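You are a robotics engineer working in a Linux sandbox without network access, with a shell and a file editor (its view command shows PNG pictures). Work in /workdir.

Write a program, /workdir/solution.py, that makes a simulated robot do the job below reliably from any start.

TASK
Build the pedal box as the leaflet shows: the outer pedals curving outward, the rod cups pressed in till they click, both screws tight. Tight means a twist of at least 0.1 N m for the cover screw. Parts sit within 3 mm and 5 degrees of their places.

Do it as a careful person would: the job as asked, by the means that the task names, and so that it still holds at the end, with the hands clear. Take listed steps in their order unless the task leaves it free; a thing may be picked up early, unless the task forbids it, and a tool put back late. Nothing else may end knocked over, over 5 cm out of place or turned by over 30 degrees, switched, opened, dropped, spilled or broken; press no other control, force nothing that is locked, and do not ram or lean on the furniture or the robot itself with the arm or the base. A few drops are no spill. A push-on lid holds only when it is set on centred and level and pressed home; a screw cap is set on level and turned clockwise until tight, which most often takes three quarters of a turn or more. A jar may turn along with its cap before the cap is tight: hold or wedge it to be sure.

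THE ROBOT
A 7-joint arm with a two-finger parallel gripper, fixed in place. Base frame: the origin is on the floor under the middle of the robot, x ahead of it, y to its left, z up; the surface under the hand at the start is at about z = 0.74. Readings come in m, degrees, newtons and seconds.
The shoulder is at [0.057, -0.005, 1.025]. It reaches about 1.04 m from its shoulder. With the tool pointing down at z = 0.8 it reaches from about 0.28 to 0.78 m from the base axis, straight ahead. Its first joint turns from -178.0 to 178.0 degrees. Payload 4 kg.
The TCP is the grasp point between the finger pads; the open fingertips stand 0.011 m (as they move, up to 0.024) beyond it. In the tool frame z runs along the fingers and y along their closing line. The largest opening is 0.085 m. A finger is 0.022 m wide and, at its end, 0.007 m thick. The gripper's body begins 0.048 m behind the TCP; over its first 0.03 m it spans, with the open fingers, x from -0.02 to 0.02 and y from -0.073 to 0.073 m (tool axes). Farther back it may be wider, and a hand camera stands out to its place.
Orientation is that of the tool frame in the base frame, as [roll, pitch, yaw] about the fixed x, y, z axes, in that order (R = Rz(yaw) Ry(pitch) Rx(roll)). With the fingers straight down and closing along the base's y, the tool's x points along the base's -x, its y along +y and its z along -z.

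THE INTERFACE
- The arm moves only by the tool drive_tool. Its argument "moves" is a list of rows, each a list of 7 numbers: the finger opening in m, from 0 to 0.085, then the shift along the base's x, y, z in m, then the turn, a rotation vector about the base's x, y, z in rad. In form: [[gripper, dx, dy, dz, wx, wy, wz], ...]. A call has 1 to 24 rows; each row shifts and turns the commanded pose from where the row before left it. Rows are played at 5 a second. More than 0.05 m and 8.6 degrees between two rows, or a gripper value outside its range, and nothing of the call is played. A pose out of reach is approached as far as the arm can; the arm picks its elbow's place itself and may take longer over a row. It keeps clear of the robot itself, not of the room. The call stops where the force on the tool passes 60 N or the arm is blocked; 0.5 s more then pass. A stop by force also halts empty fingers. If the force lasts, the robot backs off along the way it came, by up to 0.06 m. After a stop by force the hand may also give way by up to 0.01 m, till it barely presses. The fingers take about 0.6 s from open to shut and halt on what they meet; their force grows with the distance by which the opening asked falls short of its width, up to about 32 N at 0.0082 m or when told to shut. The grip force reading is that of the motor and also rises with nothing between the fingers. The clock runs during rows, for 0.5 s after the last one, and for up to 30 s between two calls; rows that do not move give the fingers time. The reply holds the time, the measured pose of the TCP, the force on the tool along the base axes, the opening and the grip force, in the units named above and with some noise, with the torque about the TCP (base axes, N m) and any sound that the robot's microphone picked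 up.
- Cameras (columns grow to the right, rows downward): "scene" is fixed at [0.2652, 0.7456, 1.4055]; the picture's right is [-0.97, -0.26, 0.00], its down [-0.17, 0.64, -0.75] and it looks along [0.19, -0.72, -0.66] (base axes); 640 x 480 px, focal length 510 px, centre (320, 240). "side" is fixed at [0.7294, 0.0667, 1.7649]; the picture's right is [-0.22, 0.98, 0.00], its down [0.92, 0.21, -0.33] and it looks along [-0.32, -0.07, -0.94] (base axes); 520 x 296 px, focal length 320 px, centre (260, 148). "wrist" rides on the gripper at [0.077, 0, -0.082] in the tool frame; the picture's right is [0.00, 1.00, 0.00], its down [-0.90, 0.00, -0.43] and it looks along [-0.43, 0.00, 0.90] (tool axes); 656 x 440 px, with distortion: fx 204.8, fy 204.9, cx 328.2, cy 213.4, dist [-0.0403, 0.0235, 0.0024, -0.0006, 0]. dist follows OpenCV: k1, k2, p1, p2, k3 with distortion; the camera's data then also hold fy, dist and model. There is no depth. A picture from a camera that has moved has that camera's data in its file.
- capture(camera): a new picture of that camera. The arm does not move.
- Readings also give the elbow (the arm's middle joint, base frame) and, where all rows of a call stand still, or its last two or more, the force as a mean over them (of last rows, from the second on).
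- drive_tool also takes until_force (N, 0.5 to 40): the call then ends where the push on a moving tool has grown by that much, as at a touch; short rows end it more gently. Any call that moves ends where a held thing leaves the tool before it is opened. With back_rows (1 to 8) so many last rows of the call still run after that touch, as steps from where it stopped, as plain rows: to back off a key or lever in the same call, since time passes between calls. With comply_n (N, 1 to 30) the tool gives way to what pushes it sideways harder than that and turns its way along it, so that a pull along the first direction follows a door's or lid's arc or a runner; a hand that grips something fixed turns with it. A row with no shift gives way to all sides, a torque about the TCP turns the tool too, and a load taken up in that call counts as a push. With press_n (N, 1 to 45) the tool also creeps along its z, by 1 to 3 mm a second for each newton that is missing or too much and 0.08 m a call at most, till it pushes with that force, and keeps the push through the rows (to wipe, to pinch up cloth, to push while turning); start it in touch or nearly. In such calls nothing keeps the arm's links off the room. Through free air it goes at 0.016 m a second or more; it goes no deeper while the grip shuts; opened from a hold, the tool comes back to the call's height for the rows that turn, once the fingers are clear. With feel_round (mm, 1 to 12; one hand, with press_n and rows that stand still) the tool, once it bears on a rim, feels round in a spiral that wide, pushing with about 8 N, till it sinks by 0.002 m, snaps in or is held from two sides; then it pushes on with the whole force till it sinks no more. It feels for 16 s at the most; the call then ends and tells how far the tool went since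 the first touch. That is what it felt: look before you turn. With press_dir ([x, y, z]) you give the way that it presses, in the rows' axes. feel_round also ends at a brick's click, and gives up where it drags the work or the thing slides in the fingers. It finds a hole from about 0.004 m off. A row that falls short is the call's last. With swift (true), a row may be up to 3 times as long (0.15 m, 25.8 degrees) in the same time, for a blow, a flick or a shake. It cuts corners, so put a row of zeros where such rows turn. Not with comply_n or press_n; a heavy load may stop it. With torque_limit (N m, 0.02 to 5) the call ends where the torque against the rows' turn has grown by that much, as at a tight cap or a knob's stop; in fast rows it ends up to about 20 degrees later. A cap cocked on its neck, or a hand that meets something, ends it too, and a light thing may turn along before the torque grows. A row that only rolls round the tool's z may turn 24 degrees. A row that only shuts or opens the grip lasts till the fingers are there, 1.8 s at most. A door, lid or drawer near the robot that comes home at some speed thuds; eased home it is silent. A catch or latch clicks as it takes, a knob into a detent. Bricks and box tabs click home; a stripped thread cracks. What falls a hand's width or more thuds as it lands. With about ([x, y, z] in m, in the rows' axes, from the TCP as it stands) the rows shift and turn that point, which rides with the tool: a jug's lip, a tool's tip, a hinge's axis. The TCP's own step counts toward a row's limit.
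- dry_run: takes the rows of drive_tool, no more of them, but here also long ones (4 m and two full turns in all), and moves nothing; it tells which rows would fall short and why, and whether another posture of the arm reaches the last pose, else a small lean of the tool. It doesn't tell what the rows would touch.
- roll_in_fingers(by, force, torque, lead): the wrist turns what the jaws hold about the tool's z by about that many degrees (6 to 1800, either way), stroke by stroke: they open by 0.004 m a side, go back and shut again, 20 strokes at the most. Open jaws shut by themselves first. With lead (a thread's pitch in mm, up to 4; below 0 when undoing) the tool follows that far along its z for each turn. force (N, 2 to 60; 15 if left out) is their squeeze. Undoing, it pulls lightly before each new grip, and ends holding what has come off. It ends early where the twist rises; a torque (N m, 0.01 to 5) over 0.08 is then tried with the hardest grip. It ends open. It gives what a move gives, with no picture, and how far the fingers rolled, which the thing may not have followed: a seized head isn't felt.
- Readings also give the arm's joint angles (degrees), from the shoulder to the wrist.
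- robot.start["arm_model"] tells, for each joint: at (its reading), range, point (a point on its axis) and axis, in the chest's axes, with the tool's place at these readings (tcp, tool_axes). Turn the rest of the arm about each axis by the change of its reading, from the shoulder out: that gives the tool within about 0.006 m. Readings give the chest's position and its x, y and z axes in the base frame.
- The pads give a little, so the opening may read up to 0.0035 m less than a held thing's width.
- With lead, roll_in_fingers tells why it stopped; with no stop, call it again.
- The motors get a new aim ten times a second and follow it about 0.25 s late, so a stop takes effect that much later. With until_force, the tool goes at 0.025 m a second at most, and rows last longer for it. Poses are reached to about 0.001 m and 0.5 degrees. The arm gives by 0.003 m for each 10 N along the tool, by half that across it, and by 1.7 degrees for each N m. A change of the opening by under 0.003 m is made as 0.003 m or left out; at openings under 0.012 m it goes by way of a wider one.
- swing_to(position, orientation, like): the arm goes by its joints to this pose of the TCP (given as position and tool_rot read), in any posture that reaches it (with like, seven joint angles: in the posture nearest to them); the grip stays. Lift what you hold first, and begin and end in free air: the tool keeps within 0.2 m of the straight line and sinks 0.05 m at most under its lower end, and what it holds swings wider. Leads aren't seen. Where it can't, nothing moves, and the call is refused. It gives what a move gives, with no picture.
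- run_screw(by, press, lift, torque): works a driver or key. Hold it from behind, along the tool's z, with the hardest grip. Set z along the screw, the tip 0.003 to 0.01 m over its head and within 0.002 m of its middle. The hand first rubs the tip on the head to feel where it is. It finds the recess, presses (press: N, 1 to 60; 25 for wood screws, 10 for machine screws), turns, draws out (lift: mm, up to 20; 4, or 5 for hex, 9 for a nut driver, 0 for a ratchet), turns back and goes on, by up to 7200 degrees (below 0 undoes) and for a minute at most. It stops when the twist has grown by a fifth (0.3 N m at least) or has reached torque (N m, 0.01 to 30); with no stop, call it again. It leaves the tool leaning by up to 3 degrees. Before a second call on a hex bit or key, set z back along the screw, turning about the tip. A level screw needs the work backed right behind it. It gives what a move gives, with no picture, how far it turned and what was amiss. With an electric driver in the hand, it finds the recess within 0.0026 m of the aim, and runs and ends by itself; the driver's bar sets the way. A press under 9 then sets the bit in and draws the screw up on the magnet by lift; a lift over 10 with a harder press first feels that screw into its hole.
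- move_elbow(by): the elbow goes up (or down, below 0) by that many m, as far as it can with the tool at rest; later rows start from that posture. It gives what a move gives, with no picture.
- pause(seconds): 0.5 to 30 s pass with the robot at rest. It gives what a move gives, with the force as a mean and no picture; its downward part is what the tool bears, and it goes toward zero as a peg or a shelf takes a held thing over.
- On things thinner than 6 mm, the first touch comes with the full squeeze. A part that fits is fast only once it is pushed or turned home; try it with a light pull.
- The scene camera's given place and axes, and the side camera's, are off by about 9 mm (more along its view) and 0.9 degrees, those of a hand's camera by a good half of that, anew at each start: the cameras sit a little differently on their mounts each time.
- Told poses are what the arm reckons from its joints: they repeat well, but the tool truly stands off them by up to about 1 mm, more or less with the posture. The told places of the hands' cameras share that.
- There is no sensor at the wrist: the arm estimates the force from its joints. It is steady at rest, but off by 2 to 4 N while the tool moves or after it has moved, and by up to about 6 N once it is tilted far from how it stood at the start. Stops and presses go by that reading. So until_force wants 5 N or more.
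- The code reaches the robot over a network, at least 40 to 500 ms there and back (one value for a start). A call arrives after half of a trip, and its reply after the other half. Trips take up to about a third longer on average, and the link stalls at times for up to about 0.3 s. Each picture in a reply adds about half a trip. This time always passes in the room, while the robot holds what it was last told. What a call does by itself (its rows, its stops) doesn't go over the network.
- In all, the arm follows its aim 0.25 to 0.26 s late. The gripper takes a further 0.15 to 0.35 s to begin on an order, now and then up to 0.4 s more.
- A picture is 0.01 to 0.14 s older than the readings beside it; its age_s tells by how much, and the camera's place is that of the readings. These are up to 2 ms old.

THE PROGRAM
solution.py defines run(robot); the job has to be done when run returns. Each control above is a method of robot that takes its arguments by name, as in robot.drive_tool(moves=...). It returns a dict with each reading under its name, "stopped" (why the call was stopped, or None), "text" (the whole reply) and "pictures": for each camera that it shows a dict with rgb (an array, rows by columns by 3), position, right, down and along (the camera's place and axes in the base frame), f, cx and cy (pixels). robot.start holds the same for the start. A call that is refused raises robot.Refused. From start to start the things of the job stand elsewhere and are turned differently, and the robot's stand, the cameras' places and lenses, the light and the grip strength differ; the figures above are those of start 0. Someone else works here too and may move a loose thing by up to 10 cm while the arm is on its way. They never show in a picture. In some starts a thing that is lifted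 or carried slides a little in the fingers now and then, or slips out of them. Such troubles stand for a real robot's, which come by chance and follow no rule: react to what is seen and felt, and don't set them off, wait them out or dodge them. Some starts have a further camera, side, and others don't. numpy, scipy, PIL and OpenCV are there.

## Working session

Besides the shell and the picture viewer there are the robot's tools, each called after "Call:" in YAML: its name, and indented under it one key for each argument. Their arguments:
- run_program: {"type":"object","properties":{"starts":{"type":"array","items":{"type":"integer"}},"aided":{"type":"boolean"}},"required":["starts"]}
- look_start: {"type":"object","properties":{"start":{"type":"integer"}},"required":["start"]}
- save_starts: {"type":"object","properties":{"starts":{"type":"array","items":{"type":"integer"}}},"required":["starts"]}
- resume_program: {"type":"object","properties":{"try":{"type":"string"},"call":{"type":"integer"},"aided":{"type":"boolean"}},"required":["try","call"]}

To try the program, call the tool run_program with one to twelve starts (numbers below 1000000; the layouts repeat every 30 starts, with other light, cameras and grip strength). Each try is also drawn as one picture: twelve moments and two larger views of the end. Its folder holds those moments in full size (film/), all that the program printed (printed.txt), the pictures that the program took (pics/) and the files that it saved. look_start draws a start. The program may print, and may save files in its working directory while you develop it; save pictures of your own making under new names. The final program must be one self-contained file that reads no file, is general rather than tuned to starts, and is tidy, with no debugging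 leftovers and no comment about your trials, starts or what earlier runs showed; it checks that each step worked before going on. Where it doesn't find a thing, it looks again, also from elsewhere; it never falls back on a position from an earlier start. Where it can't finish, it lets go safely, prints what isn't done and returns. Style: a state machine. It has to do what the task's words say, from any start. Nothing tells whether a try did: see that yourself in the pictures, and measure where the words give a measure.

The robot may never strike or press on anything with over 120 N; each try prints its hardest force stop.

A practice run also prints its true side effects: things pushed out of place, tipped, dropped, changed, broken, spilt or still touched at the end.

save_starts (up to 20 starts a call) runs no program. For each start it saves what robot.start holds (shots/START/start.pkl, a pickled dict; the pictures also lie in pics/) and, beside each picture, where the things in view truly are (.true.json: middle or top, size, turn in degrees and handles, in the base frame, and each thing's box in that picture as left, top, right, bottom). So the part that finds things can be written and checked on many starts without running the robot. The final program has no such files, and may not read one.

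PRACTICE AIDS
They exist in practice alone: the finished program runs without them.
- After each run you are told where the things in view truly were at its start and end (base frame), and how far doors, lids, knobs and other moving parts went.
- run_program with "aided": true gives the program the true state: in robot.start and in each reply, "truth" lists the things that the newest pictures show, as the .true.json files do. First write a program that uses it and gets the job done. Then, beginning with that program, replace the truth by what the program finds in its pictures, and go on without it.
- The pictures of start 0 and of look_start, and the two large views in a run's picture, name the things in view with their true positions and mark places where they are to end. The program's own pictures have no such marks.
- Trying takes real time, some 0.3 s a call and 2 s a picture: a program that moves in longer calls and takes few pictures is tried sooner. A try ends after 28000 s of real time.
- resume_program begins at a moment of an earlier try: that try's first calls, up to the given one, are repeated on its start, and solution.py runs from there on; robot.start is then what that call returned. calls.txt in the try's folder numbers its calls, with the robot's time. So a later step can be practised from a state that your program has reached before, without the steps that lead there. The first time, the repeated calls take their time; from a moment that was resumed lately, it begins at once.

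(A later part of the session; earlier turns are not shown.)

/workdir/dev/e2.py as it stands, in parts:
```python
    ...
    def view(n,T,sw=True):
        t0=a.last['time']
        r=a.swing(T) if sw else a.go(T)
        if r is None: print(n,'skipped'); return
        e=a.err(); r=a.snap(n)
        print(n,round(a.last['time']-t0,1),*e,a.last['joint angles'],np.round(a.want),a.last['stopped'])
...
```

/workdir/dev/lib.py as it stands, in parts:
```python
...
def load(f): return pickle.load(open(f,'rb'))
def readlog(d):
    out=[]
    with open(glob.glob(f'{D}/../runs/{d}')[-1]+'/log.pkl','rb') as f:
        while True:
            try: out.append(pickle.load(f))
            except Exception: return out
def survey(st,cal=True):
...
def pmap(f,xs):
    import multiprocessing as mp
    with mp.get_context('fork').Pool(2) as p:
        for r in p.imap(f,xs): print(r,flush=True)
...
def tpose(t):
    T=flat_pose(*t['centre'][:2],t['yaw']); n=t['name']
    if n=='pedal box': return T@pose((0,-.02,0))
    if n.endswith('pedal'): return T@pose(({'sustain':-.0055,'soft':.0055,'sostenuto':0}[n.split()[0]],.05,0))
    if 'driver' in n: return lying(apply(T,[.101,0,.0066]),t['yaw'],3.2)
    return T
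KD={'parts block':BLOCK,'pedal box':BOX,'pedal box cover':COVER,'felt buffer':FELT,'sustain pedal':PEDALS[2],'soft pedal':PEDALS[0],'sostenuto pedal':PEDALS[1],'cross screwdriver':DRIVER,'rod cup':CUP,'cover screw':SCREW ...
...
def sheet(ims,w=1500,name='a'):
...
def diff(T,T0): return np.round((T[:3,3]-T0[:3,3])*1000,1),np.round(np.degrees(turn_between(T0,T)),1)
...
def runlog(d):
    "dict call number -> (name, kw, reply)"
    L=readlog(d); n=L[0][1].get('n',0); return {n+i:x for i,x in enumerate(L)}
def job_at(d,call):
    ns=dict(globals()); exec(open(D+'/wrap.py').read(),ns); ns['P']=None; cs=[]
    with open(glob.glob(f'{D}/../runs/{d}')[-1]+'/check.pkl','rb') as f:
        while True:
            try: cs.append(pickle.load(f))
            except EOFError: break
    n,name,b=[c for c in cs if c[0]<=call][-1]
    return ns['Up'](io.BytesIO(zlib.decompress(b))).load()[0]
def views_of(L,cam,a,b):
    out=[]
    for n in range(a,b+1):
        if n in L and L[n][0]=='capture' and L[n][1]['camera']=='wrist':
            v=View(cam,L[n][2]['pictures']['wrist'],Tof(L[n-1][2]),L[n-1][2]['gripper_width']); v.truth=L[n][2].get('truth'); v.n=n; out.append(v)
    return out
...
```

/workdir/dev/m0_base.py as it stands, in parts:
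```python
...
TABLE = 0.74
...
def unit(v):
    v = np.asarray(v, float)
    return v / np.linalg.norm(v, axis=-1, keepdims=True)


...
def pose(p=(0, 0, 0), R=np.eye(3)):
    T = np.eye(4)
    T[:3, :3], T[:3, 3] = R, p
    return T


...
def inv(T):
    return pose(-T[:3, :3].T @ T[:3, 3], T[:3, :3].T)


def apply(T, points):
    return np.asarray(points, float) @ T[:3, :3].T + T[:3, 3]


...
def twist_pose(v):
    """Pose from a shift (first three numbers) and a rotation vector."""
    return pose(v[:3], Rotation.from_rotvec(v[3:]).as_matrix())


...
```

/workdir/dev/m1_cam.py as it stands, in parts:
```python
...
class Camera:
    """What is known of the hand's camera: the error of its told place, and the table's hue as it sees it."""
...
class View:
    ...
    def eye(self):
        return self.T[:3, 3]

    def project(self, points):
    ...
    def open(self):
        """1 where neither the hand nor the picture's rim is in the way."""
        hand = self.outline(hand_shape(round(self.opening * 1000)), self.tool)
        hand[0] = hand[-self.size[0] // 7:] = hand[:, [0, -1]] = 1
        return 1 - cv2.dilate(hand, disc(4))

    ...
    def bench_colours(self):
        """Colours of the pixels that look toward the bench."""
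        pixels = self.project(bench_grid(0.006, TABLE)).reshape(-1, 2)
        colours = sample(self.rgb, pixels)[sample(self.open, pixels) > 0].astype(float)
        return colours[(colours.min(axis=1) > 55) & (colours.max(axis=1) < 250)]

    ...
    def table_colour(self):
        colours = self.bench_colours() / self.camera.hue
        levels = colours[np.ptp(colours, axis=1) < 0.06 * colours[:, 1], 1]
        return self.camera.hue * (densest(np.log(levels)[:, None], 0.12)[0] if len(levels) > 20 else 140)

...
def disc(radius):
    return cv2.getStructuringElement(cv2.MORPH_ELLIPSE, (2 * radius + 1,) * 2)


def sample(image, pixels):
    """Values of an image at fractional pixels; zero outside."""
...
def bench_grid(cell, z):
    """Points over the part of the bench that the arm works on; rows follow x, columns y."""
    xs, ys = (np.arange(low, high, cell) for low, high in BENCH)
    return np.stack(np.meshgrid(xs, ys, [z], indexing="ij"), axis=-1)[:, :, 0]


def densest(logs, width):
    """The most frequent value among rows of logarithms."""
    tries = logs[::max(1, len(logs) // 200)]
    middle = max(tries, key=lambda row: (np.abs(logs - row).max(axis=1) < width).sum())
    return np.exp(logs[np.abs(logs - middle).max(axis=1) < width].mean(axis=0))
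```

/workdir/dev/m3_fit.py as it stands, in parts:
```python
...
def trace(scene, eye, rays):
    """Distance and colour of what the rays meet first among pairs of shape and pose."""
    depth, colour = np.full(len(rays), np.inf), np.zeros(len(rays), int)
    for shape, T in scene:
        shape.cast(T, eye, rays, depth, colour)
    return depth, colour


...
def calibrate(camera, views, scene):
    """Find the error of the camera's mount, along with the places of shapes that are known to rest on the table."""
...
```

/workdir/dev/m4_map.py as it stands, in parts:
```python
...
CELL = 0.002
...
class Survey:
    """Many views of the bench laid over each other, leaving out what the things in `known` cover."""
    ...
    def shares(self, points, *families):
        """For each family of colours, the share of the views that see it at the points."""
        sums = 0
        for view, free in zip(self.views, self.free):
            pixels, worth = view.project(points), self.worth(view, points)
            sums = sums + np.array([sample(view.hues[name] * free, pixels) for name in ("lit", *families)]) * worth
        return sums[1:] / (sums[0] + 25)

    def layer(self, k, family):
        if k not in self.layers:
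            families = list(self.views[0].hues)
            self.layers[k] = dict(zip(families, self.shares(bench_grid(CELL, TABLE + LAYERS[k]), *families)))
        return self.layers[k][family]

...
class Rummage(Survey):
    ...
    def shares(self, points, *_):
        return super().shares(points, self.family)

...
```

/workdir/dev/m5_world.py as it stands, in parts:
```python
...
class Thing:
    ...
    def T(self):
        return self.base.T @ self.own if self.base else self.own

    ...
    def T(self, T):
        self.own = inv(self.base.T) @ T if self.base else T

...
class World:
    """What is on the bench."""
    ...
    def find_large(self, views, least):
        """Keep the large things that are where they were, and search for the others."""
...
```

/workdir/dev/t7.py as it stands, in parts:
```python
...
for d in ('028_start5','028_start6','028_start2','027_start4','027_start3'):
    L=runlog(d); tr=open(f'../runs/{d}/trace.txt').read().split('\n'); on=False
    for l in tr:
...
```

Call:
run_program:
  starts: [0,5,7,8,9,10,11,12]
  aided: true

```text
start 0: the program ran to its end; ended at 1893 s after 1058 calls; force stops 0; side effects: none; picture: runs/029_start0/film.png
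truly, at the start (base frame, m): pedal box middle [0.407, -0.022, 0.772], turned 10.0 degrees; felt buffer middle [0.68, 0.134, 0.749], turned 57.0 degrees; soft pedal middle [0.409, 0.36, 0.748], turned -96.0 degrees; felt buffer middle [0.451, -0.312, 0.749], turned 162.0 degrees; sostenuto pedal middle [0.444, 0.162, 0.747], turned -104.0 degrees; felt buffer middle [0.759, -0.179, 0.749], turned -19.0 degrees; sustain pedal middle [0.419, 0.261, 0.748], turned -90.0 degrees; pedal box cover middle [0.431, -0.194, 0.768], turned -3.0 degrees; rod cup middle [0.654, -0.164, 0.749], turned 139.0 degrees; rod cup middle [0.466, 0.126, 0.749], turned 89.0 degrees; rod cup middle [0.604, -0.224, 0.749], turned 102.0 degrees; cover screw middle [0.684, -0.268, 0.744], turned 22.0 degrees; cover screw middle [0.605, -0.098, 0.744], turned -63.0 degrees; parts block middle [0.608, 0.03, 0.751], turned -90.0 degrees; cross screwdriver middle [0.618, 0.26, 0.755], turned 85.0 degrees; leaflet middle [0.812, 0.073, 0.873], turned -91.0 degrees
truly, at the end (base frame, m): pedal box middle [0.406, -0.023, 0.772], turned 10.0 degrees; felt buffer middle [0.345, -0.078, 0.759], turned -83.0 degrees; soft pedal middle [0.341, -0.085, 0.775], turned 9.0 degrees; felt buffer middle [0.414, -0.066, 0.759], turned 175.0 degrees; sostenuto pedal middle [0.415, -0.073, 0.775], turned 10.0 degrees; felt buffer middle [0.483, -0.055, 0.759], turned 44.0 degrees; sustain pedal middle [0.49, -0.06, 0.775], turned 10.0 degrees; pedal box cover middle [0.41, -0.042, 0.824], turned 10.0 degrees; rod cup middle [0.33, 0.021, 0.786], turned 48.0 degrees; rod cup middle [0.467, 0.045, 0.786], turned 92.0 degrees; rod cup middle [0.397, 0.032, 0.786], turned 94.0 degrees; cross screwdriver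 middle [0.619, 0.259, 0.755], turned 85.0 degrees; parts block middle [0.608, 0.03, 0.751], turned -90.0 degrees; leaflet middle [0.812, 0.073, 0.873], turned -91.0 degrees; hammer head middle [0.558, 0.489, 0.778], turned -180.0 degrees; hammer head middle [0.514, 0.489, 0.778], turned 180.0 degrees
fit_felt: the fingers did not close on the felt
The pedal box is built.

start 5: the program ran to its end; ended at 2114 s after 1217 calls; force stops 0; side effects: none; picture: runs/029_start5/film.png
truly, at the start (base frame, m): pedal box middle [0.593, 0.108, 0.772], turned -94.0 degrees; felt buffer middle [0.727, -0.039, 0.749], turned 78.0 degrees; soft pedal middle [0.549, 0.456, 0.748], turned -78.0 degrees; felt buffer middle [0.754, 0.099, 0.749], turned -1.0 degrees; sostenuto pedal middle [0.511, 0.287, 0.747], turned -88.0 degrees; felt buffer middle [0.722, -0.193, 0.749], turned 153.0 degrees; sustain pedal middle [0.519, 0.361, 0.748], turned -90.0 degrees; pedal box cover middle [0.512, -0.13, 0.768], turned -7.0 degrees; rod cup middle [0.775, -0.06, 0.749], turned -77.0 degrees; rod cup middle [0.474, 0.193, 0.749], turned -72.0 degrees; rod cup middle [0.776, -0.025, 0.749], turned 171.0 degrees; cover screw middle [0.691, -0.098, 0.744], turned 156.0 degrees; cover screw middle [0.754, 0.045, 0.744], turned -127.0 degrees; black plug middle [0.442, -0.311, 0.747], turned 0.0 degrees; white plug middle [0.402, -0.341, 0.747], turned 0.0 degrees; red plug middle [0.52, -0.323, 0.747], turned 0.0 degrees
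truly, at the end (base frame, m): pedal box middle [0.593, 0.108, 0.772], turned -94.0 degrees; felt buffer middle [0.548, 0.112, 0.759], turned 180.0 degrees; soft pedal middle [0.547, 0.187, 0.775], turned -94.0 degrees; felt buffer middle [0.552, 0.181, 0.759], turned -35.0 degrees; sostenuto pedal middle [0.542, 0.112, 0.775], turned -94.0 degrees; felt buffer middle [0.543, 0.042, 0.759], turned 74.0 degrees; sustain pedal middle [0.536, 0.037, 0.775], turned -94.0 degrees; pedal box cover middle [0.573, 0.11, 0.824], turned 86.0 degrees; rod cup middle [0.643, 0.035, 0.786], turned -90.0 degrees; rod cup middle [0.654, 0.174, 0.786], turned -110.0 degrees; rod cup middle [0.649, 0.105, 0.786], turned -40.0 degrees; hammer head middle [0.482, 0.589, 0.778], turned -180.0 degrees; hammer head middle [0.526, 0.589, 0.778], turned -180.0 degrees; hammer head middle [0.57, 0.589, 0.778], turned -180.0 degrees; hammer head middle [0.614, 0.589, 0.778], turned 180.0 degrees; peg board middle [0.57, 0.59, 0.761], turned -90.0 degrees
fit_cup: the hand was stopped short of its aim (stopped in row 6: the held thing left the tool; the commanded pose is now the measured one)
fit_screw: the hand was stopped short of its aim (stopped in row 9: the held thing left the tool; the commanded pose is now the measured one)
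return_driver: the arm was stopped on its way (the held thing left the tool; the commanded pose is now the measured one)
survey: the arm has no clear way
survey: the arm has no clear way
survey: the arm has no clear way
survey: the arm has no clear way
survey: the arm has no clear way
survey: the arm has no clear way
survey: the arm has no clear way
Not done: 1 screwdriver to put back

start 7: the program ran to its end; ended at 1926 s after 1074 calls; force stops 0; side effects: none; picture: runs/029_start7/film.png
truly, at the start (base frame, m): pedal box middle [0.535, 0.18, 0.772], turned -90.0 degrees; felt buffer middle [0.425, 0.126, 0.749], turned 105.0 degrees; soft pedal middle [0.5, 0.488, 0.748], turned -92.0 degrees; felt buffer middle [0.71, 0.026, 0.749], turned 90.0 degrees; sostenuto pedal middle [0.491, 0.352, 0.747], turned -90.0 degrees; felt buffer middle [0.47, -0.172, 0.749], turned 128.0 degrees; sustain pedal middle [0.469, 0.411, 0.748], turned -90.0 degrees; pedal box cover middle [0.513, -0.043, 0.768], turned 5.0 degrees; rod cup middle [0.438, 0.395, 0.749], turned 50.0 degrees; rod cup middle [0.727, 0.338, 0.749], turned 75.0 degrees; rod cup middle [0.465, 0.383, 0.749], turned -170.0 degrees; cover screw middle [0.68, -0.043, 0.744], turned -171.0 degrees; cover screw middle [0.416, 0.293, 0.744], turned 157.0 degrees; hammer head middle [0.432, 0.639, 0.778], turned -180.0 degrees
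truly, at the end (base frame, m): pedal box middle [0.537, 0.179, 0.772], turned -89.0 degrees; felt buffer middle [0.493, 0.108, 0.759], turned 106.0 degrees; soft pedal middle [0.484, 0.252, 0.775], turned -89.0 degrees; felt buffer middle [0.491, 0.247, 0.759], turned -133.0 degrees; sostenuto pedal middle [0.486, 0.178, 0.775], turned -90.0 degrees; felt buffer middle [0.492, 0.178, 0.759], turned -54.0 degrees; sustain pedal middle [0.487, 0.102, 0.775], turned -90.0 degrees; pedal box cover middle [0.517, 0.178, 0.824], turned 91.0 degrees; rod cup middle [0.593, 0.178, 0.786], turned -88.0 degrees; rod cup middle [0.594, 0.108, 0.786], turned -57.0 degrees; rod cup middle [0.591, 0.248, 0.786], turned 4.0 degrees; cover screw middle [0.519, 0.062, 0.803], turned 180.0 degrees; cover screw middle [0.515, 0.294, 0.803], turned -71.0 degrees; cross screwdriver middle [0.667, 0.435, 0.755], turned 92.0 degrees; parts block middle [0.658, 0.18, 0.751], turned -90.0 degrees; leaflet middle [0.864, 0.215, 0.873], turned -90.0 degrees
fit_felt: the arm was stopped on its way (the held thing left the tool; the commanded pose is now the measured one)
fit_cup: the arm was stopped on its way (the held thing left the tool; the commanded pose is now the measured one)
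The pedal box is built.

start 8: the program ran to its end; ended at 1908 s after 1043 calls; force stops 0; side effects: none; picture: runs/029_start8/film.png
truly, at the start (base frame, m): pedal box middle [0.535, 0.03, 0.772], turned -90.0 degrees; felt buffer middle [0.38, 0.07, 0.749], turned 64.0 degrees; soft pedal middle [0.457, 0.339, 0.748], turned -91.0 degrees; felt buffer middle [0.709, 0.013, 0.749], turned 162.0 degrees; sostenuto pedal middle [0.491, 0.202, 0.747], turned -90.0 degrees; felt buffer middle [0.716, -0.131, 0.749], turned -92.0 degrees; sustain pedal middle [0.469, 0.261, 0.748], turned -90.0 degrees; pedal box cover middle [0.49, -0.239, 0.768], turned 35.0 degrees; rod cup middle [0.723, -0.007, 0.749], turned 97.0 degrees; rod cup middle [0.413, 0.195, 0.763], turned 146.0 degrees; rod cup middle [0.455, 0.333, 0.763], turned 131.0 degrees; cover screw middle [0.781, -0.214, 0.744], turned -21.0 degrees; cover screw middle [0.671, -0.153, 0.744], turned 10.0 degrees; hammer head middle [0.432, 0.489, 0.778], turned -180.0 degrees; hammer head middle [0.476, 0.489, 0.778], turned -180.0 degrees; hammer head middle [0.52, 0.489, 0.778], turned -180.0 degrees
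truly, at the end (base frame, m): pedal box middle [0.535, 0.03, 0.772], turned -90.0 degrees; felt buffer middle [0.49, -0.039, 0.759], turned 48.0 degrees; soft pedal middle [0.484, 0.106, 0.775], turned -91.0 degrees; felt buffer middle [0.49, 0.1, 0.759], turned 73.0 degrees; sostenuto pedal middle [0.484, 0.031, 0.775], turned -90.0 degrees; felt buffer middle [0.49, 0.03, 0.759], turned 79.0 degrees; sustain pedal middle [0.484, -0.045, 0.775], turned -90.0 degrees; pedal box cover middle [0.515, 0.03, 0.824], turned 90.0 degrees; rod cup middle [0.591, 0.03, 0.786], turned -23.0 degrees; rod cup middle [0.591, -0.041, 0.786], turned -47.0 degrees; rod cup middle [0.591, 0.099, 0.786], turned -32.0 degrees; cross screwdriver middle [0.69, 0.284, 0.755], turned 99.0 degrees; parts block middle [0.658, 0.03, 0.751], turned -90.0 degrees; leaflet middle [0.862, 0.072, 0.873], turned -87.0 degrees; hammer head middle [0.608, 0.489, 0.778], turned -180.0 degrees; hammer head middle [0.564, 0.489, 0.778], turned 180.0 degrees
fit_felt: the fingers did not close on the felt
The pedal box is built.

start 9: the program ran to its end; ended at 2159 s after 1152 calls; force stops 0; side effects: none; picture: runs/029_start9/film.png
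truly, at the start (base frame, m): pedal box middle [0.523, 0.081, 0.772], turned 24.0 degrees; felt buffer middle [0.768, 0.19, 0.749], turned 110.0 degrees; soft pedal middle [0.495, 0.449, 0.748], turned -79.0 degrees; felt buffer middle [0.757, -0.181, 0.749], turned -38.0 degrees; sostenuto pedal middle [0.527, 0.296, 0.747], turned -92.0 degrees; felt buffer middle [0.462, -0.231, 0.749], turned -90.0 degrees; sustain pedal middle [0.519, 0.361, 0.748], turned -90.0 degrees; pedal box cover middle [0.537, -0.109, 0.768], turned 2.0 degrees; rod cup middle [0.642, 0.238, 0.749], turned 150.0 degrees; rod cup middle [0.641, 0.358, 0.763], turned -108.0 degrees; rod cup middle [0.527, 0.269, 0.749], turned -12.0 degrees; hammer head middle [0.482, 0.589, 0.778], turned -180.0 degrees; hammer head middle [0.526, 0.589, 0.778], turned -180.0 degrees
truly, at the end (base frame, m): pedal box middle [0.523, 0.08, 0.772], turned 23.0 degrees; felt buffer middle [0.541, 0.039, 0.759], turned -106.0 degrees; soft pedal middle [0.474, 0.004, 0.775], turned 23.0 degrees; felt buffer middle [0.605, 0.066, 0.759], turned 164.0 degrees; sostenuto pedal middle [0.542, 0.033, 0.775], turned 23.0 degrees; felt buffer middle [0.477, 0.011, 0.759], turned 8.0 degrees; sustain pedal middle [0.612, 0.063, 0.775], turned 23.0 degrees; pedal box cover middle [0.531, 0.062, 0.824], turned 23.0 degrees; rod cup middle [0.437, 0.104, 0.786], turned 122.0 degrees; rod cup middle [0.564, 0.159, 0.786], turned -56.0 degrees; rod cup middle [0.501, 0.132, 0.786], turned 118.0 degrees; cross screwdriver middle [0.704, 0.38, 0.755], turned 79.0 degrees; parts block middle [0.708, 0.13, 0.751], turned -90.0 degrees; leaflet middle [0.91, 0.19, 0.873], turned -94.0 degrees; hammer head middle [0.658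, 0.589, 0.778], turned -180.0 degrees; hammer head middle [0.614, 0.589, 0.778], turned 180.0 degrees
fit_felt: the arm was stopped on its way (the held thing left the tool; the commanded pose is now the measured one)
fit_pedal: the cover has slipped out of the fingers
The pedal box is built.

start 10: the program ran to its end; ended at 1360 s after 769 calls; force stops 0; side effects: none; picture: runs/029_start10/film.png
truly, at the start (base frame, m): pedal box middle [0.471, 0.106, 0.772], turned 172.0 degrees; felt buffer middle [0.649, 0.043, 0.749], turned 154.0 degrees; soft pedal middle [0.476, 0.507, 0.748], turned -102.0 degrees; felt buffer middle [0.547, -0.208, 0.749], turned -11.0 degrees; sostenuto pedal middle [0.455, 0.328, 0.747], turned -89.0 degrees; felt buffer middle [0.669, -0.052, 0.749], turned 179.0 degrees; sustain pedal middle [0.469, 0.411, 0.748], turned -90.0 degrees; pedal box cover middle [0.494, -0.072, 0.768], turned 3.0 degrees; rod cup middle [0.724, -0.026, 0.749], turned -175.0 degrees; rod cup middle [0.384, 0.371, 0.749], turned -70.0 degrees; rod cup middle [0.398, 0.238, 0.749], turned 46.0 degrees; cover screw middle [0.638, 0.327, 0.744], turned 162.0 degrees; cover screw middle [0.459, 0.231, 0.744], turned -171.0 degrees; parts block middle [0.658, 0.18, 0.751], turned -90.0 degrees; black plug middle [0.392, -0.261, 0.747], turned 0.0 degrees; red plug middle [0.47, -0.273, 0.747], turned 0.0 degrees
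truly, at the end (base frame, m): pedal box middle [0.471, 0.106, 0.772], turned 172.0 degrees; felt buffer middle [0.649, 0.043, 0.749], turned 154.0 degrees; soft pedal middle [0.476, 0.507, 0.748], turned -102.0 degrees; felt buffer middle [0.547, -0.208, 0.749], turned -11.0 degrees; sostenuto pedal middle [0.455, 0.328, 0.747], turned -89.0 degrees; felt buffer middle [0.669, -0.052, 0.749], turned 179.0 degrees; sustain pedal middle [0.469, 0.411, 0.748], turned -90.0 degrees; pedal box cover middle [0.494, -0.072, 0.768], turned 3.0 degrees; rod cup middle [0.724, -0.026, 0.749], turned -175.0 degrees; rod cup middle [0.384, 0.371, 0.749], turned -70.0 degrees; rod cup middle [0.398, 0.238, 0.749], turned 46.0 degrees; cover screw middle [0.638, 0.327, 0.744], turned 162.0 degrees; parts block middle [0.658, 0.18, 0.751], turned -90.0 degrees; leaflet middle [0.868, 0.187, 0.873], turned -85.0 degrees; cross screwdriver middle [0.687, 0.404, 0.755], turned 89.0 degrees; red plug middle [0.47, -0.273, 0.747], turned 0.0 degrees
survey: the box is not to be seen
fit_felt: the box is not to be seen
fit_felt: the box is not to be seen
fit_felt: the box is not to be seen
fit_felt: the box is not to be seen
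fit_felt: the box is not to be seen
fit_felt: the box is not to be seen
Not done: 3 felts to fit, 3 pedals to fit, 3 rod cups to press in, 1 cover to put on, 2 screws to set in

start 11: the program ran to its end; ended at 1973 s after 1019 calls; force stops 0; side effects: none; picture: runs/029_start11/film.png
truly, at the start (base frame, m): pedal box middle [0.502, 0.166, 0.772], turned -100.0 degrees; felt buffer middle [0.673, -0.065, 0.749], turned 124.0 degrees; soft pedal middle [0.444, 0.511, 0.748], turned -79.0 degrees; felt buffer middle [0.75, -0.113, 0.749], turned -61.0 degrees; sostenuto pedal middle [0.483, 0.354, 0.747], turned -87.0 degrees; felt buffer middle [0.638, -0.01, 0.749], turned -128.0 degrees; sustain pedal middle [0.458, 0.411, 0.748], turned -87.0 degrees; pedal box cover middle [0.453, -0.104, 0.768], turned 156.0 degrees; rod cup middle [0.564, 0.423, 0.761], turned 81.0 degrees; rod cup middle [0.432, 0.35, 0.763], turned 3.0 degrees; rod cup middle [0.443, 0.385, 0.749], turned -45.0 degrees; cover screw middle [0.674, -0.13, 0.744], turned 160.0 degrees; cover screw middle [0.656, 0.055, 0.744], turned 18.0 degrees; yellow plug middle [0.509, -0.279, 0.747], turned 0.0 degrees; red plug middle [0.47, -0.273, 0.747], turned 0.0 degrees; blue plug middle [0.431, -0.301, 0.747], turned 0.0 degrees
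truly, at the end (base frame, m): pedal box middle [0.502, 0.166, 0.772], turned -100.0 degrees; felt buffer middle [0.458, 0.174, 0.759], turned -141.0 degrees; soft pedal middle [0.466, 0.25, 0.775], turned -101.0 degrees; felt buffer middle [0.446, 0.105, 0.759], turned -26.0 degrees; sostenuto pedal middle [0.452, 0.175, 0.775], turned -101.0 degrees; felt buffer middle [0.471, 0.243, 0.759], turned 9.0 degrees; sustain pedal middle [0.438, 0.101, 0.775], turned -100.0 degrees; pedal box cover middle [0.483, 0.17, 0.824], turned -100.0 degrees; rod cup middle [0.57, 0.224, 0.787], turned -66.0 degrees; rod cup middle [0.557, 0.155, 0.786], turned -17.0 degrees; rod cup middle [0.544, 0.087, 0.786], turned -17.0 degrees; cross screwdriver middle [0.724, 0.395, 0.755], turned 81.0 degrees; leaflet middle [0.875, 0.252, 0.873], turned -91.0 degrees; parts block middle [0.658, 0.18, 0.751], turned -90.0 degrees; hammer head middle [0.608, 0.638, 0.778], turned -180.0 degrees; hammer head middle [0.564, 0.638, 0.778], turned 180.0 degrees
fit_cover: the arm has no clear way
The pedal box is built.

start 12: the program ran to its end; ended at 1975 s after 1078 calls; force stops 0; side effects: none; picture: runs/029_start12/film.png
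truly, at the start (base frame, m): pedal box middle [0.475, 0.187, 0.772], turned 176.0 degrees; felt buffer middle [0.648, -0.104, 0.749], turned 76.0 degrees; soft pedal middle [0.463, 0.509, 0.748], turned -75.0 degrees; felt buffer middle [0.498, -0.177, 0.749], turned 158.0 degrees; sostenuto pedal middle [0.468, 0.337, 0.747], turned -97.0 degrees; felt buffer middle [0.68, -0.016, 0.749], turned -70.0 degrees; sustain pedal middle [0.469, 0.411, 0.748], turned -90.0 degrees; pedal box cover middle [0.464, -0.054, 0.768], turned -2.0 degrees; rod cup middle [0.695, 0.142, 0.749], turned -50.0 degrees; rod cup middle [0.493, 0.492, 0.753], turned -78.0 degrees; rod cup middle [0.651, 0.007, 0.749], turned -43.0 degrees; cover screw middle [0.44, 0.049, 0.744], turned -147.0 degrees; cover screw middle [0.695, 0.284, 0.744], turned -15.0 degrees; black plug middle [0.392, -0.261, 0.747], turned 0.0 degrees; red plug middle [0.47, -0.273, 0.747], turned 0.0 degrees; yellow plug middle [0.509, -0.279, 0.747], turned 0.0 degrees
truly, at the end (base frame, m): pedal box middle [0.474, 0.188, 0.772], turned 175.0 degrees; felt buffer middle [0.478, 0.232, 0.759], turned 86.0 degrees; soft pedal middle [0.553, 0.232, 0.775], turned 176.0 degrees; sostenuto pedal middle [0.479, 0.238, 0.775], turned 175.0 degrees; felt buffer middle [0.548, 0.227, 0.759], turned -149.0 degrees; sustain pedal middle [0.403, 0.244, 0.775], turned 176.0 degrees; pedal box cover middle [0.476, 0.208, 0.824], turned -5.0 degrees; rod cup middle [0.54, 0.126, 0.786], turned -75.0 degrees; rod cup middle [0.47, 0.132, 0.786], turned -69.0 degrees; rod cup middle [0.401, 0.137, 0.786], turned -33.0 degrees; cross screwdriver middle [0.702, 0.414, 0.755], turned 93.0 degrees; parts block middle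 [0.646, 0.142, 0.751], turned -90.0 degrees; leaflet middle [0.87, 0.161, 0.873], turned -90.0 degrees; hammer head middle [0.608, 0.639, 0.778], turned -180.0 degrees; hammer head middle [0.564, 0.639, 0.778], turned 180.0 degrees; hammer head middle [0.52, 0.639, 0.778], turned -180.0 degrees
tighten: the screwdriver's tip is not to be seen
The pedal box is built.
```

```bash
cd /workdir/dev; cat > fin.py <<'EOF'
"fin.py RUNGLOB: end errors in the box frame from the last truths + tighten summary"
from lib import *
import re
for d in sorted(glob.glob('../runs/'+sys.argv[1])):
    L=readlog(os.path.basename(d)); last={}; 
    for n,k,r in L:
        if n=='capture' and r.get('truth'):
            names={t['name'] for t in r['truth']}
            for nm in names:
                ts=[t for t in r['truth'] if t['name']==nm]
                if len(ts)>=len(last.get(nm,[])) or nm not in('felt buffer','rod cup','cover screw'): last[nm]=ts
    if 'pedal box' not in last: continue
    B=tpose(last['pedal box'][0]); o=[]
    for nm,x in (('soft pedal',-.0755),('sostenuto pedal',0),('sustain pedal',.0755)):
        t=last[nm][0]; e=(apply(inv(B),t['centre'])-(x,-.0315,.035))*1000; o.append(f"{np.round(e).astype(int).tolist()}{(t['yaw']-last['pedal box'][0]['yaw']+180)%360-180:+.0f}/{t['tilt']}")
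    tr=open(d+'/trace.txt').read()
    tw=re.findall(r'TIGHT (\[.*\]) -> (\[.*\])',tr)
    print(os.path.basename(d)[4:],' '.join(o).replace(', ',','),'sight',tr.count('  head '),'twists',tr.count('twist '),[ [round((a-b)%360) for a,b in zip(eval(x),eval(y))] for x,y in tw],'probes',tr.count(' lower '),'cpu',re.findall(r'END cpu (\d+)',tr))
EOF
python fin.py '029*'; cd ../runs; awk '/TAKE screwdriver/{p=1} p' 029_start5/trace.txt | cut -c1-150 | head -64
```

```text
start0 [1,2,0]-1/0 [0,1,0]+0/0 [1,0,0]+0/0 sight 3 twists 11 [[], [277]] probes 26 cpu ['131']
start10 [126,-346,-27]+86/0 [47,-166,-28]+99/0 [-31,-250,-27]+98/0 sight 0 twists 0 [] probes 0 cpu ['321']
start11 [-1,1,0]-1/0 [0,1,0]-1/0 [0,0,0]+0/0 sight 2 twists 9 [[], [31]] probes 27 cpu ['113']
start12 [1,1,0]+1/0 [-1,1,0]+0/0 [0,2,0]+1/0 sight 3 twists 11 [[0, 20], [21, 0]] probes 27 cpu ['121']
start5 [0,0,0]+0/0 [0,0,0]+0/0 [-1,0,0]+0/0 sight 2 twists 9 [[0, 39], [30, 0]] probes 24 cpu ['146']
start7 [2,0,0]+0/0 [0,0,0]-1/0 [1,0,0]-1/0 sight 2 twists 9 [[0, 35], [42, 0]] probes 23 cpu ['146']
start8 [-1,0,0]-1/0 [-1,0,0]+0/0 [-1,0,0]+0/0 sight 2 twists 8 [[0, 30], [34, 0]] probes 26 cpu ['129']
start9 [1,1,0]+0/0 [-1,1,0]+0/0 [0,1,0]+0/0 sight 2 twists 7 [[], [0]] probes 26 cpu ['138']
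[1058 1903s] TAKE screwdriver at [0.72, 0.387, 0.752] (269,-52,0) c1/4
[1072 1926s]   confirm True moved[0.0, -0.6, 0.0] up0.06 err[0, -2, -3] tilt0
[1081 1940s]   load 0.7 d[0.1, 0.0, 0.5] r[-0.2, -1.3, 0.2] err[1, -2, -3] tilt1
[1081 1940s]   took (269,-52,0) w33.2 c0
[1090 1954s]   load 0.57 d[-0.3, -0.1, 0.4] r[0.0, -0.4, 0.0] err[2, -1, 0] tilt86
[1090 1954s]   box 0.67 moved[-1.0, 0.5] err[0, 1, 0] tilt0
[1093 1958s]   tip d[-0.9, 0.8, -0.8]
[1099 1965s]   lower 1.5 (320,33,0) F[-1.5, -2.9, 3.4]
[1099 1965s]   tip d[0.7, -0.6, -1.5]
[1101 1966s]   head 0.69 d[0.3, -0.3, -0.0] err[1, 0, -1] tilt0
[1106 1972s]   lower -0.5 (320,33,0) F[-2.7, -2.8, 5.9]
[1108 1980s]    stop: stopped in row 19: the torque grew by the amount asked; the commanded pose is now the measured one
[1108 1980s]   twist True 55 dz-1.6 M0.35 F[-1.8, -3.2, 4.3]
[1111 1984s]    stop: stopped in row 4: the torque grew by the amount asked; the commanded pose is now the measured one
[1111 1984s]   twist True 7 dz0.2 M0.26 F[-1.8, -2.6, 3.0]
[1113 1989s]   twist False 14 dz-0.3 M0.84 F[-1.8, -1.4, 11.1]
[1118 1994s]   TIGHT [-16.0, -153.0] -> [-16.0, 168.0]
[1128 2009s]   load 0.68 d[-1.0, 0.0, -0.4] r[0.2, 1.5, -0.1] err[-2, 2, -1] tilt85
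[1128 2009s]   box 0.79 moved[0.9, -0.2] err[1, 1, 0] tilt0
[1131 2012s]   tip d[0.7, 0.2, -0.2]
[1136 2018s]   lower 0.1 (140,35,0) F[1.6, -0.5, 1.7]
[1136 2018s]   tip d[-0.1, 0.0, -0.1]
[1138 2020s]   head 0.57 d[-0.5, 0.3, -0.0] err[0, 1, -1] tilt0
[1143 2025s]   lower -0.4 (140,35,0) F[0.1, 0.0, 4.4]
[1145 2033s]   twist False 72 dz-1.2 M0.2 F[-0.1, -0.8, 11.8]
[1147 2038s]    stop: stopped in row 6: the torque grew by the amount asked; the commanded pose is now the measured one
[1147 2038s]   twist True 13 dz0.1 M0.18 F[0.9, -0.8, 2.5]
[1150 2042s]    stop: stopped in row 4: the torque grew by the amount asked; the commanded pose is now the measured one
[1150 2042s]   twist True 8 dz-0.1 M0.29 F[2.2, -0.9, 2.4]
[1152 2047s]   twist False 14 dz-0.1 M0.76 F[1.3, -1.5, 11.2]
[1157 2052s]   TIGHT [-16.0, 168.0] -> [-46.0, 168.0]
[1158 2053s]  down at [0.723, 0.488, 0.747]
[1164 2068s]    heard: thud
[1164 2068s]    stop: the held thing left the tool; the commanded pose is now the measured one
[1164 2068s] TROUBLE the arm was stopped on its way (the held thing left the tool; the commanded pose is now the measured one)
[1164 2068s] == recover
[1165 2069s] == survey
[1174 2080s] TROUBLE the arm has no clear way
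[1174 2080s] == recover
[1175 2081s] == survey
[1181 2086s] TROUBLE the arm has no clear way
[1181 2086s] == recover
[1182 2087s] == survey
[1188 2091s] TROUBLE the arm has no clear way
[1188 2091s] == recover
[1189 2092s] == survey
[1195 2096s] TROUBLE the arm has no clear way
[1195 2096s] == recover
[1196 2098s] == survey
[1202 2102s] TROUBLE the arm has no clear way
[1202 2102s] == recover
[1203 2103s] == survey
[1209 2107s] TROUBLE the arm has no clear way
[1209 2107s] == recover
[1210 2108s] == survey
[1216 2113s] TROUBLE the arm has no clear way
[1216 2113s] == give_up
[1217 2114s] END cpu 146
```

```bash
cd /workdir/runs; head -8 029_start10/trace.txt | cut -c1-200; grep -B8 -A3 'no clear way' 029_start11/trace.txt | cut -c1-150; grep -B14 -A3 'tip is not' 029_start12/trace.txt | cut -c1-150
```

```text
[0 0s] == survey
[55 74s] TROUBLE the box is not to be seen
[55 74s] == recover
[56 93s] == survey
[113 174s] stock missing ['box', 'cover', 'screwdriver', 'soft pedal', 'middle pedal', 'sustain pedal', 'felt', 'rod cup', 'screw'] cpu 47
[171 282s] stock missing ['box', 'cover', 'screwdriver', 'middle pedal', 'sustain pedal', 'felt', 'rod cup', 'screw'] cpu 72
[171 282s] TROUBLE the box is not to be seen
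[171 282s] == recover
[521 855s]   lower 7.5 (154,35,0) F[3.6, 0.3, 0.9]
[528 865s]   lower 0.6 (154,35,0) F[6.3, 0.6, 5.4]
[530 870s]    heard: snap
[539 881s]   sits 0.61 d[1.5, 1.1, 0.5] err[-3, 1, -1] tilt0
[539 881s] TAKE cover at [0.454, -0.104, 0.768] (156,0,0) c0/0
[550 895s]   confirm True moved[-0.1, 0.1, 0.0] up1.00 err[0, 0, 0] tilt0
[559 908s]   load 0.72 d[-1.0, 0.1, 0.3] r[-0.1, -0.4, 0.2] err[0, 1, 0] tilt0
[559 908s]   took (156,0,0) w27.9 c0
[559 908s] TROUBLE the arm has no clear way
[559 908s] == recover
[560 910s]  down at [0.453, -0.104, 0.74]
[563 912s]   load 0.79 d[0.2, -0.1, 0.5] r[0.2, 0.2, -0.1] err[0, 0, 0] tilt0
[876 1668s]   twist True 8 dz-0.1 M0.32 F[1.6, 2.8, -0.1]
[878 1673s]   twist False 14 dz-0.2 M0.87 F[2.3, 1.4, 11.4]
[883 1678s]   TIGHT [-67.0, 147.0] -> [-67.0, 127.0]
[894 1698s]   load 0.65 d[-0.7, 0.1, -1.4] r[-0.1, 0.3, 0.1] err[5, 0, -1] tilt86
[894 1698s]   box 0.75 moved[-0.7, -1.0] err[-1, -1, 0] tilt0
[897 1701s]   tip d[-1.5, 1.6, -1.2]
[902 1708s]   lower 0.4 (350,36,0) F[1.1, 1.1, 1.3]
[902 1708s]   tip d[0.3, -0.0, -0.4]
[904 1710s]   head 0.64 d[0.9, -0.1, -0.0] err[1, 1, 0] tilt0
[909 1716s]   lower -0.8 (350,36,0) F[-1.1, 2.1, 2.4]
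[911 1723s]   twist False 72 dz-1.2 M0.18 F[-1.9, 0.8, 10.4]
[913 1728s]   twist False 14 dz0.1 M0.29 F[-2.5, 0.6, 12.1]
[926 1747s]   load 0.54 d[-1.1, -0.2, -1.5] r[0.0, 0.3, -0.0] err[-3, 4, -1] tilt86
[926 1747s]   box 0.54 moved[0.8, 1.6] err[0, 1, 0] tilt0
[929 1750s] TROUBLE the screwdriver's tip is not to be seen
[929 1750s] == recover
[930 1751s]  down at [0.697, 0.517, 0.747]
[938 1766s]   load 0.77 d[-0.2, -0.1, 0.1] r[0.2, -0.1, -0.1] err[1, 1, -5] tilt1
```

```bash
cd /workdir/dev; cat > t9.py <<'EOF'
from lib import *
L=runlog('029_start10'); cam=Camera(); V=views_of(L,cam,0,56); print(len(V))
colours = np.concatenate([view.bench_colours() for view in V]); cam.hue = densest(np.log(colours / colours[:, 1:2]), 0.02); print(cam.hue, [v.table_colour[1].round() for v in V])
ims=[cv2.resize(v.rgb[:,:,::-1],None,fx=.55,fy=.55) for v in V[:8]]
s=Survey(V)
for k,fam in ((3,'black'),(2,'green'),(1,'warm'),(0,'table')): ims.append(cv2.resize(cv2.cvtColor((s.layer(k,fam).clip(0,1)*255).astype(np.uint8),cv2.COLOR_GRAY2BGR),None,fx=.64,fy=.64))
sheet(ims,1460)
L=runlog('029_start12'); j=job_at('029_start12',929); v=views_of(L,j.arm.camera,925,929)[-1]; cv2.imwrite('../tmp/b.png',v.rgb[:,:,::-1])
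EOF
python t9.py
```

```text
16
[0.9802 1.     0.9917] [np.float64(149.0), np.float64(131.0), np.float64(132.0), np.float64(122.0), np.float64(125.0), np.float64(133.0), np.float64(144.0), np.float64(129.0), np.float64(145.0), np.float64(129.0), np.float64(138.0), np.float64(136.0), np.float64(133.0), np.float64(123.0), np.float64(124.0), np.float64(134.0)]
```

View /workdir/tmp/a.png

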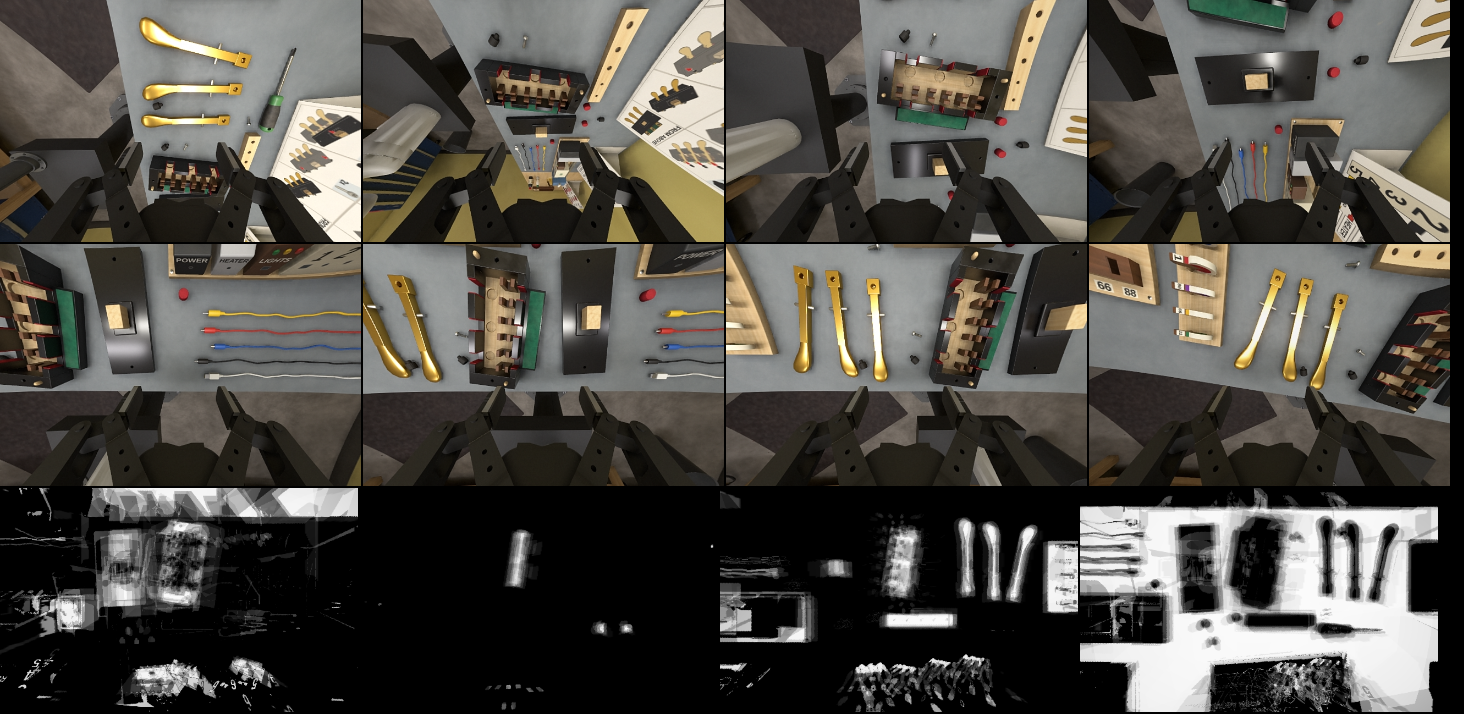

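View /workdir/tmp/b.png

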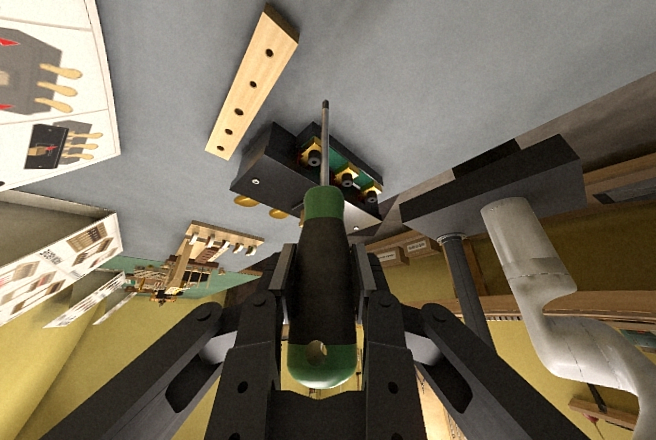

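```bash
cd /workdir/dev; cat > t9.py <<'EOF'
from lib import *
import lib
L=runlog('029_start10'); cam=Camera(); V=views_of(L,cam,0,56)
colours = np.concatenate([view.bench_colours() for view in V]); cam.hue = densest(np.log(colours / colours[:, 1:2]), 0.02)
truth={t['name']:t for v in V for t in v.truth}
lib.DEBUG=[]; w=World(); w.find_large(V,.3)
for n,sc,m in lib.DEBUG: print(n,round(sc,2),m.round(3),end='; ')
print([t.kind.name for t in w.things])
calibrate(cam,V,[(KD[n].shape,tpose(truth[n])) for n in ('pedal box','pedal box cover','soft pedal','sustain pedal','sostenuto pedal')]); print(diff(cam.correction,np.eye(4)))
C=np.array([np.r_[diff(load(f'../tmp/cal{s}.pkl')[0],np.eye(4))] for s in range(30)]); print(C.std(0),C.mean(0),np.abs(C).max(0),C[10])
L=runlog('029_start12'); j=job_at('029_start12',929); v=views_of(L,j.arm.camera,925,929)[-1]; h=j.hand.load.hold; T=v.tool@h
tip, steps = T[:3, 3], np.arange(-0.018, 0.0181, 0.00025); ray = unit(tip - v.eye); across = unit(np.cross(T[:3, 2], ray)); along = np.cross(ray, across)
patch = sample(v.tones, v.project(tip + steps[:, None, None] * along + steps[:, None] * across))[..., 1]; print(patch.min(),np.median(patch),np.unravel_index(patch.argmin(),patch.shape),patch.shape, patch[60:100,60:85].min())
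EOF
python t9.py
```

```text
box 0.21 [0.474 0.119 0.773]; box 0.12 [0.413 0.118 0.773]; box 0.11 [0.495 0.106 0.773]; cover 0.24 [ 0.49  -0.077  0.768]; cover 0.16 [ 0.677 -0.35   0.768]; cover 0.15 [0.788 0.159 0.768]; cover 0.15 [0.783 0.051 0.768]; cover 0.09 [ 0.702 -0.196  0.768]; parts block 0.41 [0.652 0.183 0.751]; parts block 0.31 [0.653 0.223 0.751]; parts block 0.29 [0.653 0.139 0.751]; parts block 0.21 [0.521 0.66  0.751]; parts block 0.05 [0.794 0.079 0.751]; screwdriver 0.27 [0.679 0.407 0.752]; screwdriver 0.24 [0.676 0.297 0.752]; screwdriver 0.14 [0.87  0.014 0.752]; sustain pedal 0.25 [ 0.708 -0.285  0.747]; sustain pedal 0.24 [0.464 0.414 0.747]; middle pedal 0.21 [0.465 0.418 0.747]; soft pedal 0.21 [0.465 0.423 0.747]; soft pedal 0.21 [0.471 0.507 0.747]; sustain pedal 0.19 [ 0.709 -0.321  0.747]; middle pedal 0.18 [0.451 0.329 0.747]; middle pedal 0.17 [0.475 0.503 0.747]; middle pedal 0.16 [ 0.712 -0.292  0.747]; sustain pedal 0.15 [0.475 0.501 0.747]; soft pedal 0.14 [ 0.719 -0.339  0.747]; soft pedal 0.11 [ 0.718 -0.281  0.747]; sustain pedal 0.11 [0.515 0.671 0.747]; soft pedal 0.1 [0.536 0.68  0.747]; middle pedal 0.09 [0.544 0.675 0.747]; ['box', 'parts block']
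(array([  0.5,  -5.4, -11.5]), array([ 0.4,  0.3, -0.4]))
[2.821  2.6452 5.8261 0.3027 0.3021 0.3397] [-0.3067 -0.61   -0.2267 -0.02   -0.0267 -0.1167] [ 6.7  7.9 11.6  0.6  0.5  0.8] [  0.4  -5.3 -11.6   0.4   0.3  -0.4]
0.08303246 0.92567563 (np.int64(144), np.int64(21)) (145, 145) 0.13378765
```

```bash
cd /workdir/dev; cat > t9.py <<'EOF'
from lib import *
def one(st):
    s,cam,V,truth=survey(st); true=cam.correction.copy(); rng=np.random.default_rng(st)
    e=twist_pose(np.r_[rng.normal(size=3)*(.005,.005,.010),rng.normal(size=3)*.008])
    for v in V: v.told=v.told@true@inv(e)
    cam.correction=np.eye(4); t0=time.time()
    sv=Survey(V); out=[]
    for z,fam in ((.012,'warm'),):
        pts=bench_grid(CELL,TABLE+z); near=cv2.dilate((sv.shares(pts,fam)[0]>.55).astype(np.uint8),disc(6))>0
        pts=pts[near]; pts=pts[::len(pts)//6000+1]
        def blur(x):
            cam.correction=pose(x/1000); s=sv.shares(pts,fam)[0]; return -(s**3).sum()/s.sum()
        r=optimize.minimize(blur,np.zeros(3),method='Nelder-Mead',options=dict(initial_simplex=np.r_[np.zeros((1,3)),np.eye(3)*6],xatol=.5,fatol=1))
        out.append((r.x-e[:3,3]*1000).round().astype(int).tolist())
    return f'{st} {(e[:3,3]*1000).round().astype(int).tolist()} {out} {time.time()-t0:.1f}s'
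pmap(one,range(0,30,2))
EOF
python t9.py
```

```text
0 [1, -1, 6] [[-1, 1, -2]] 0.7s
2 [1, -3, -4] [[8, 8, -1]] 0.7s
4 [-3, -1, 17] [[-6, 0, -6]] 0.7s
6 [5, 9, -26] [[5, 1, -3]] 0.8s
8 [-9, -7, -14] [[-6, 1, 1]] 0.8s
10 [-6, -4, -8] [[-2, 1, -5]] 0.8s
12 [0, 5, 7] [[3, -3, -4]] 0.7s
14 [3, -5, -16] [[0, 10, -4]] 0.8s
16 [-3, 3, 10] [[5, -2, 2]] 0.8s
18 [-2, -6, 7] [[5, 4, -2]] 0.7s
20 [-2, 6, 14] [[3, -2, 2]] 0.7s
22 [-7, -6, -13] [[2, 3, -5]] 0.8s
24 [7, 2, -12] [[-1, 2, -5]] 0.7s
26 [-10, -15, 12] [[3, -4, -1]] 0.8s
28 [-6, 1, -2] [[1, 3, -4]] 0.7s
```

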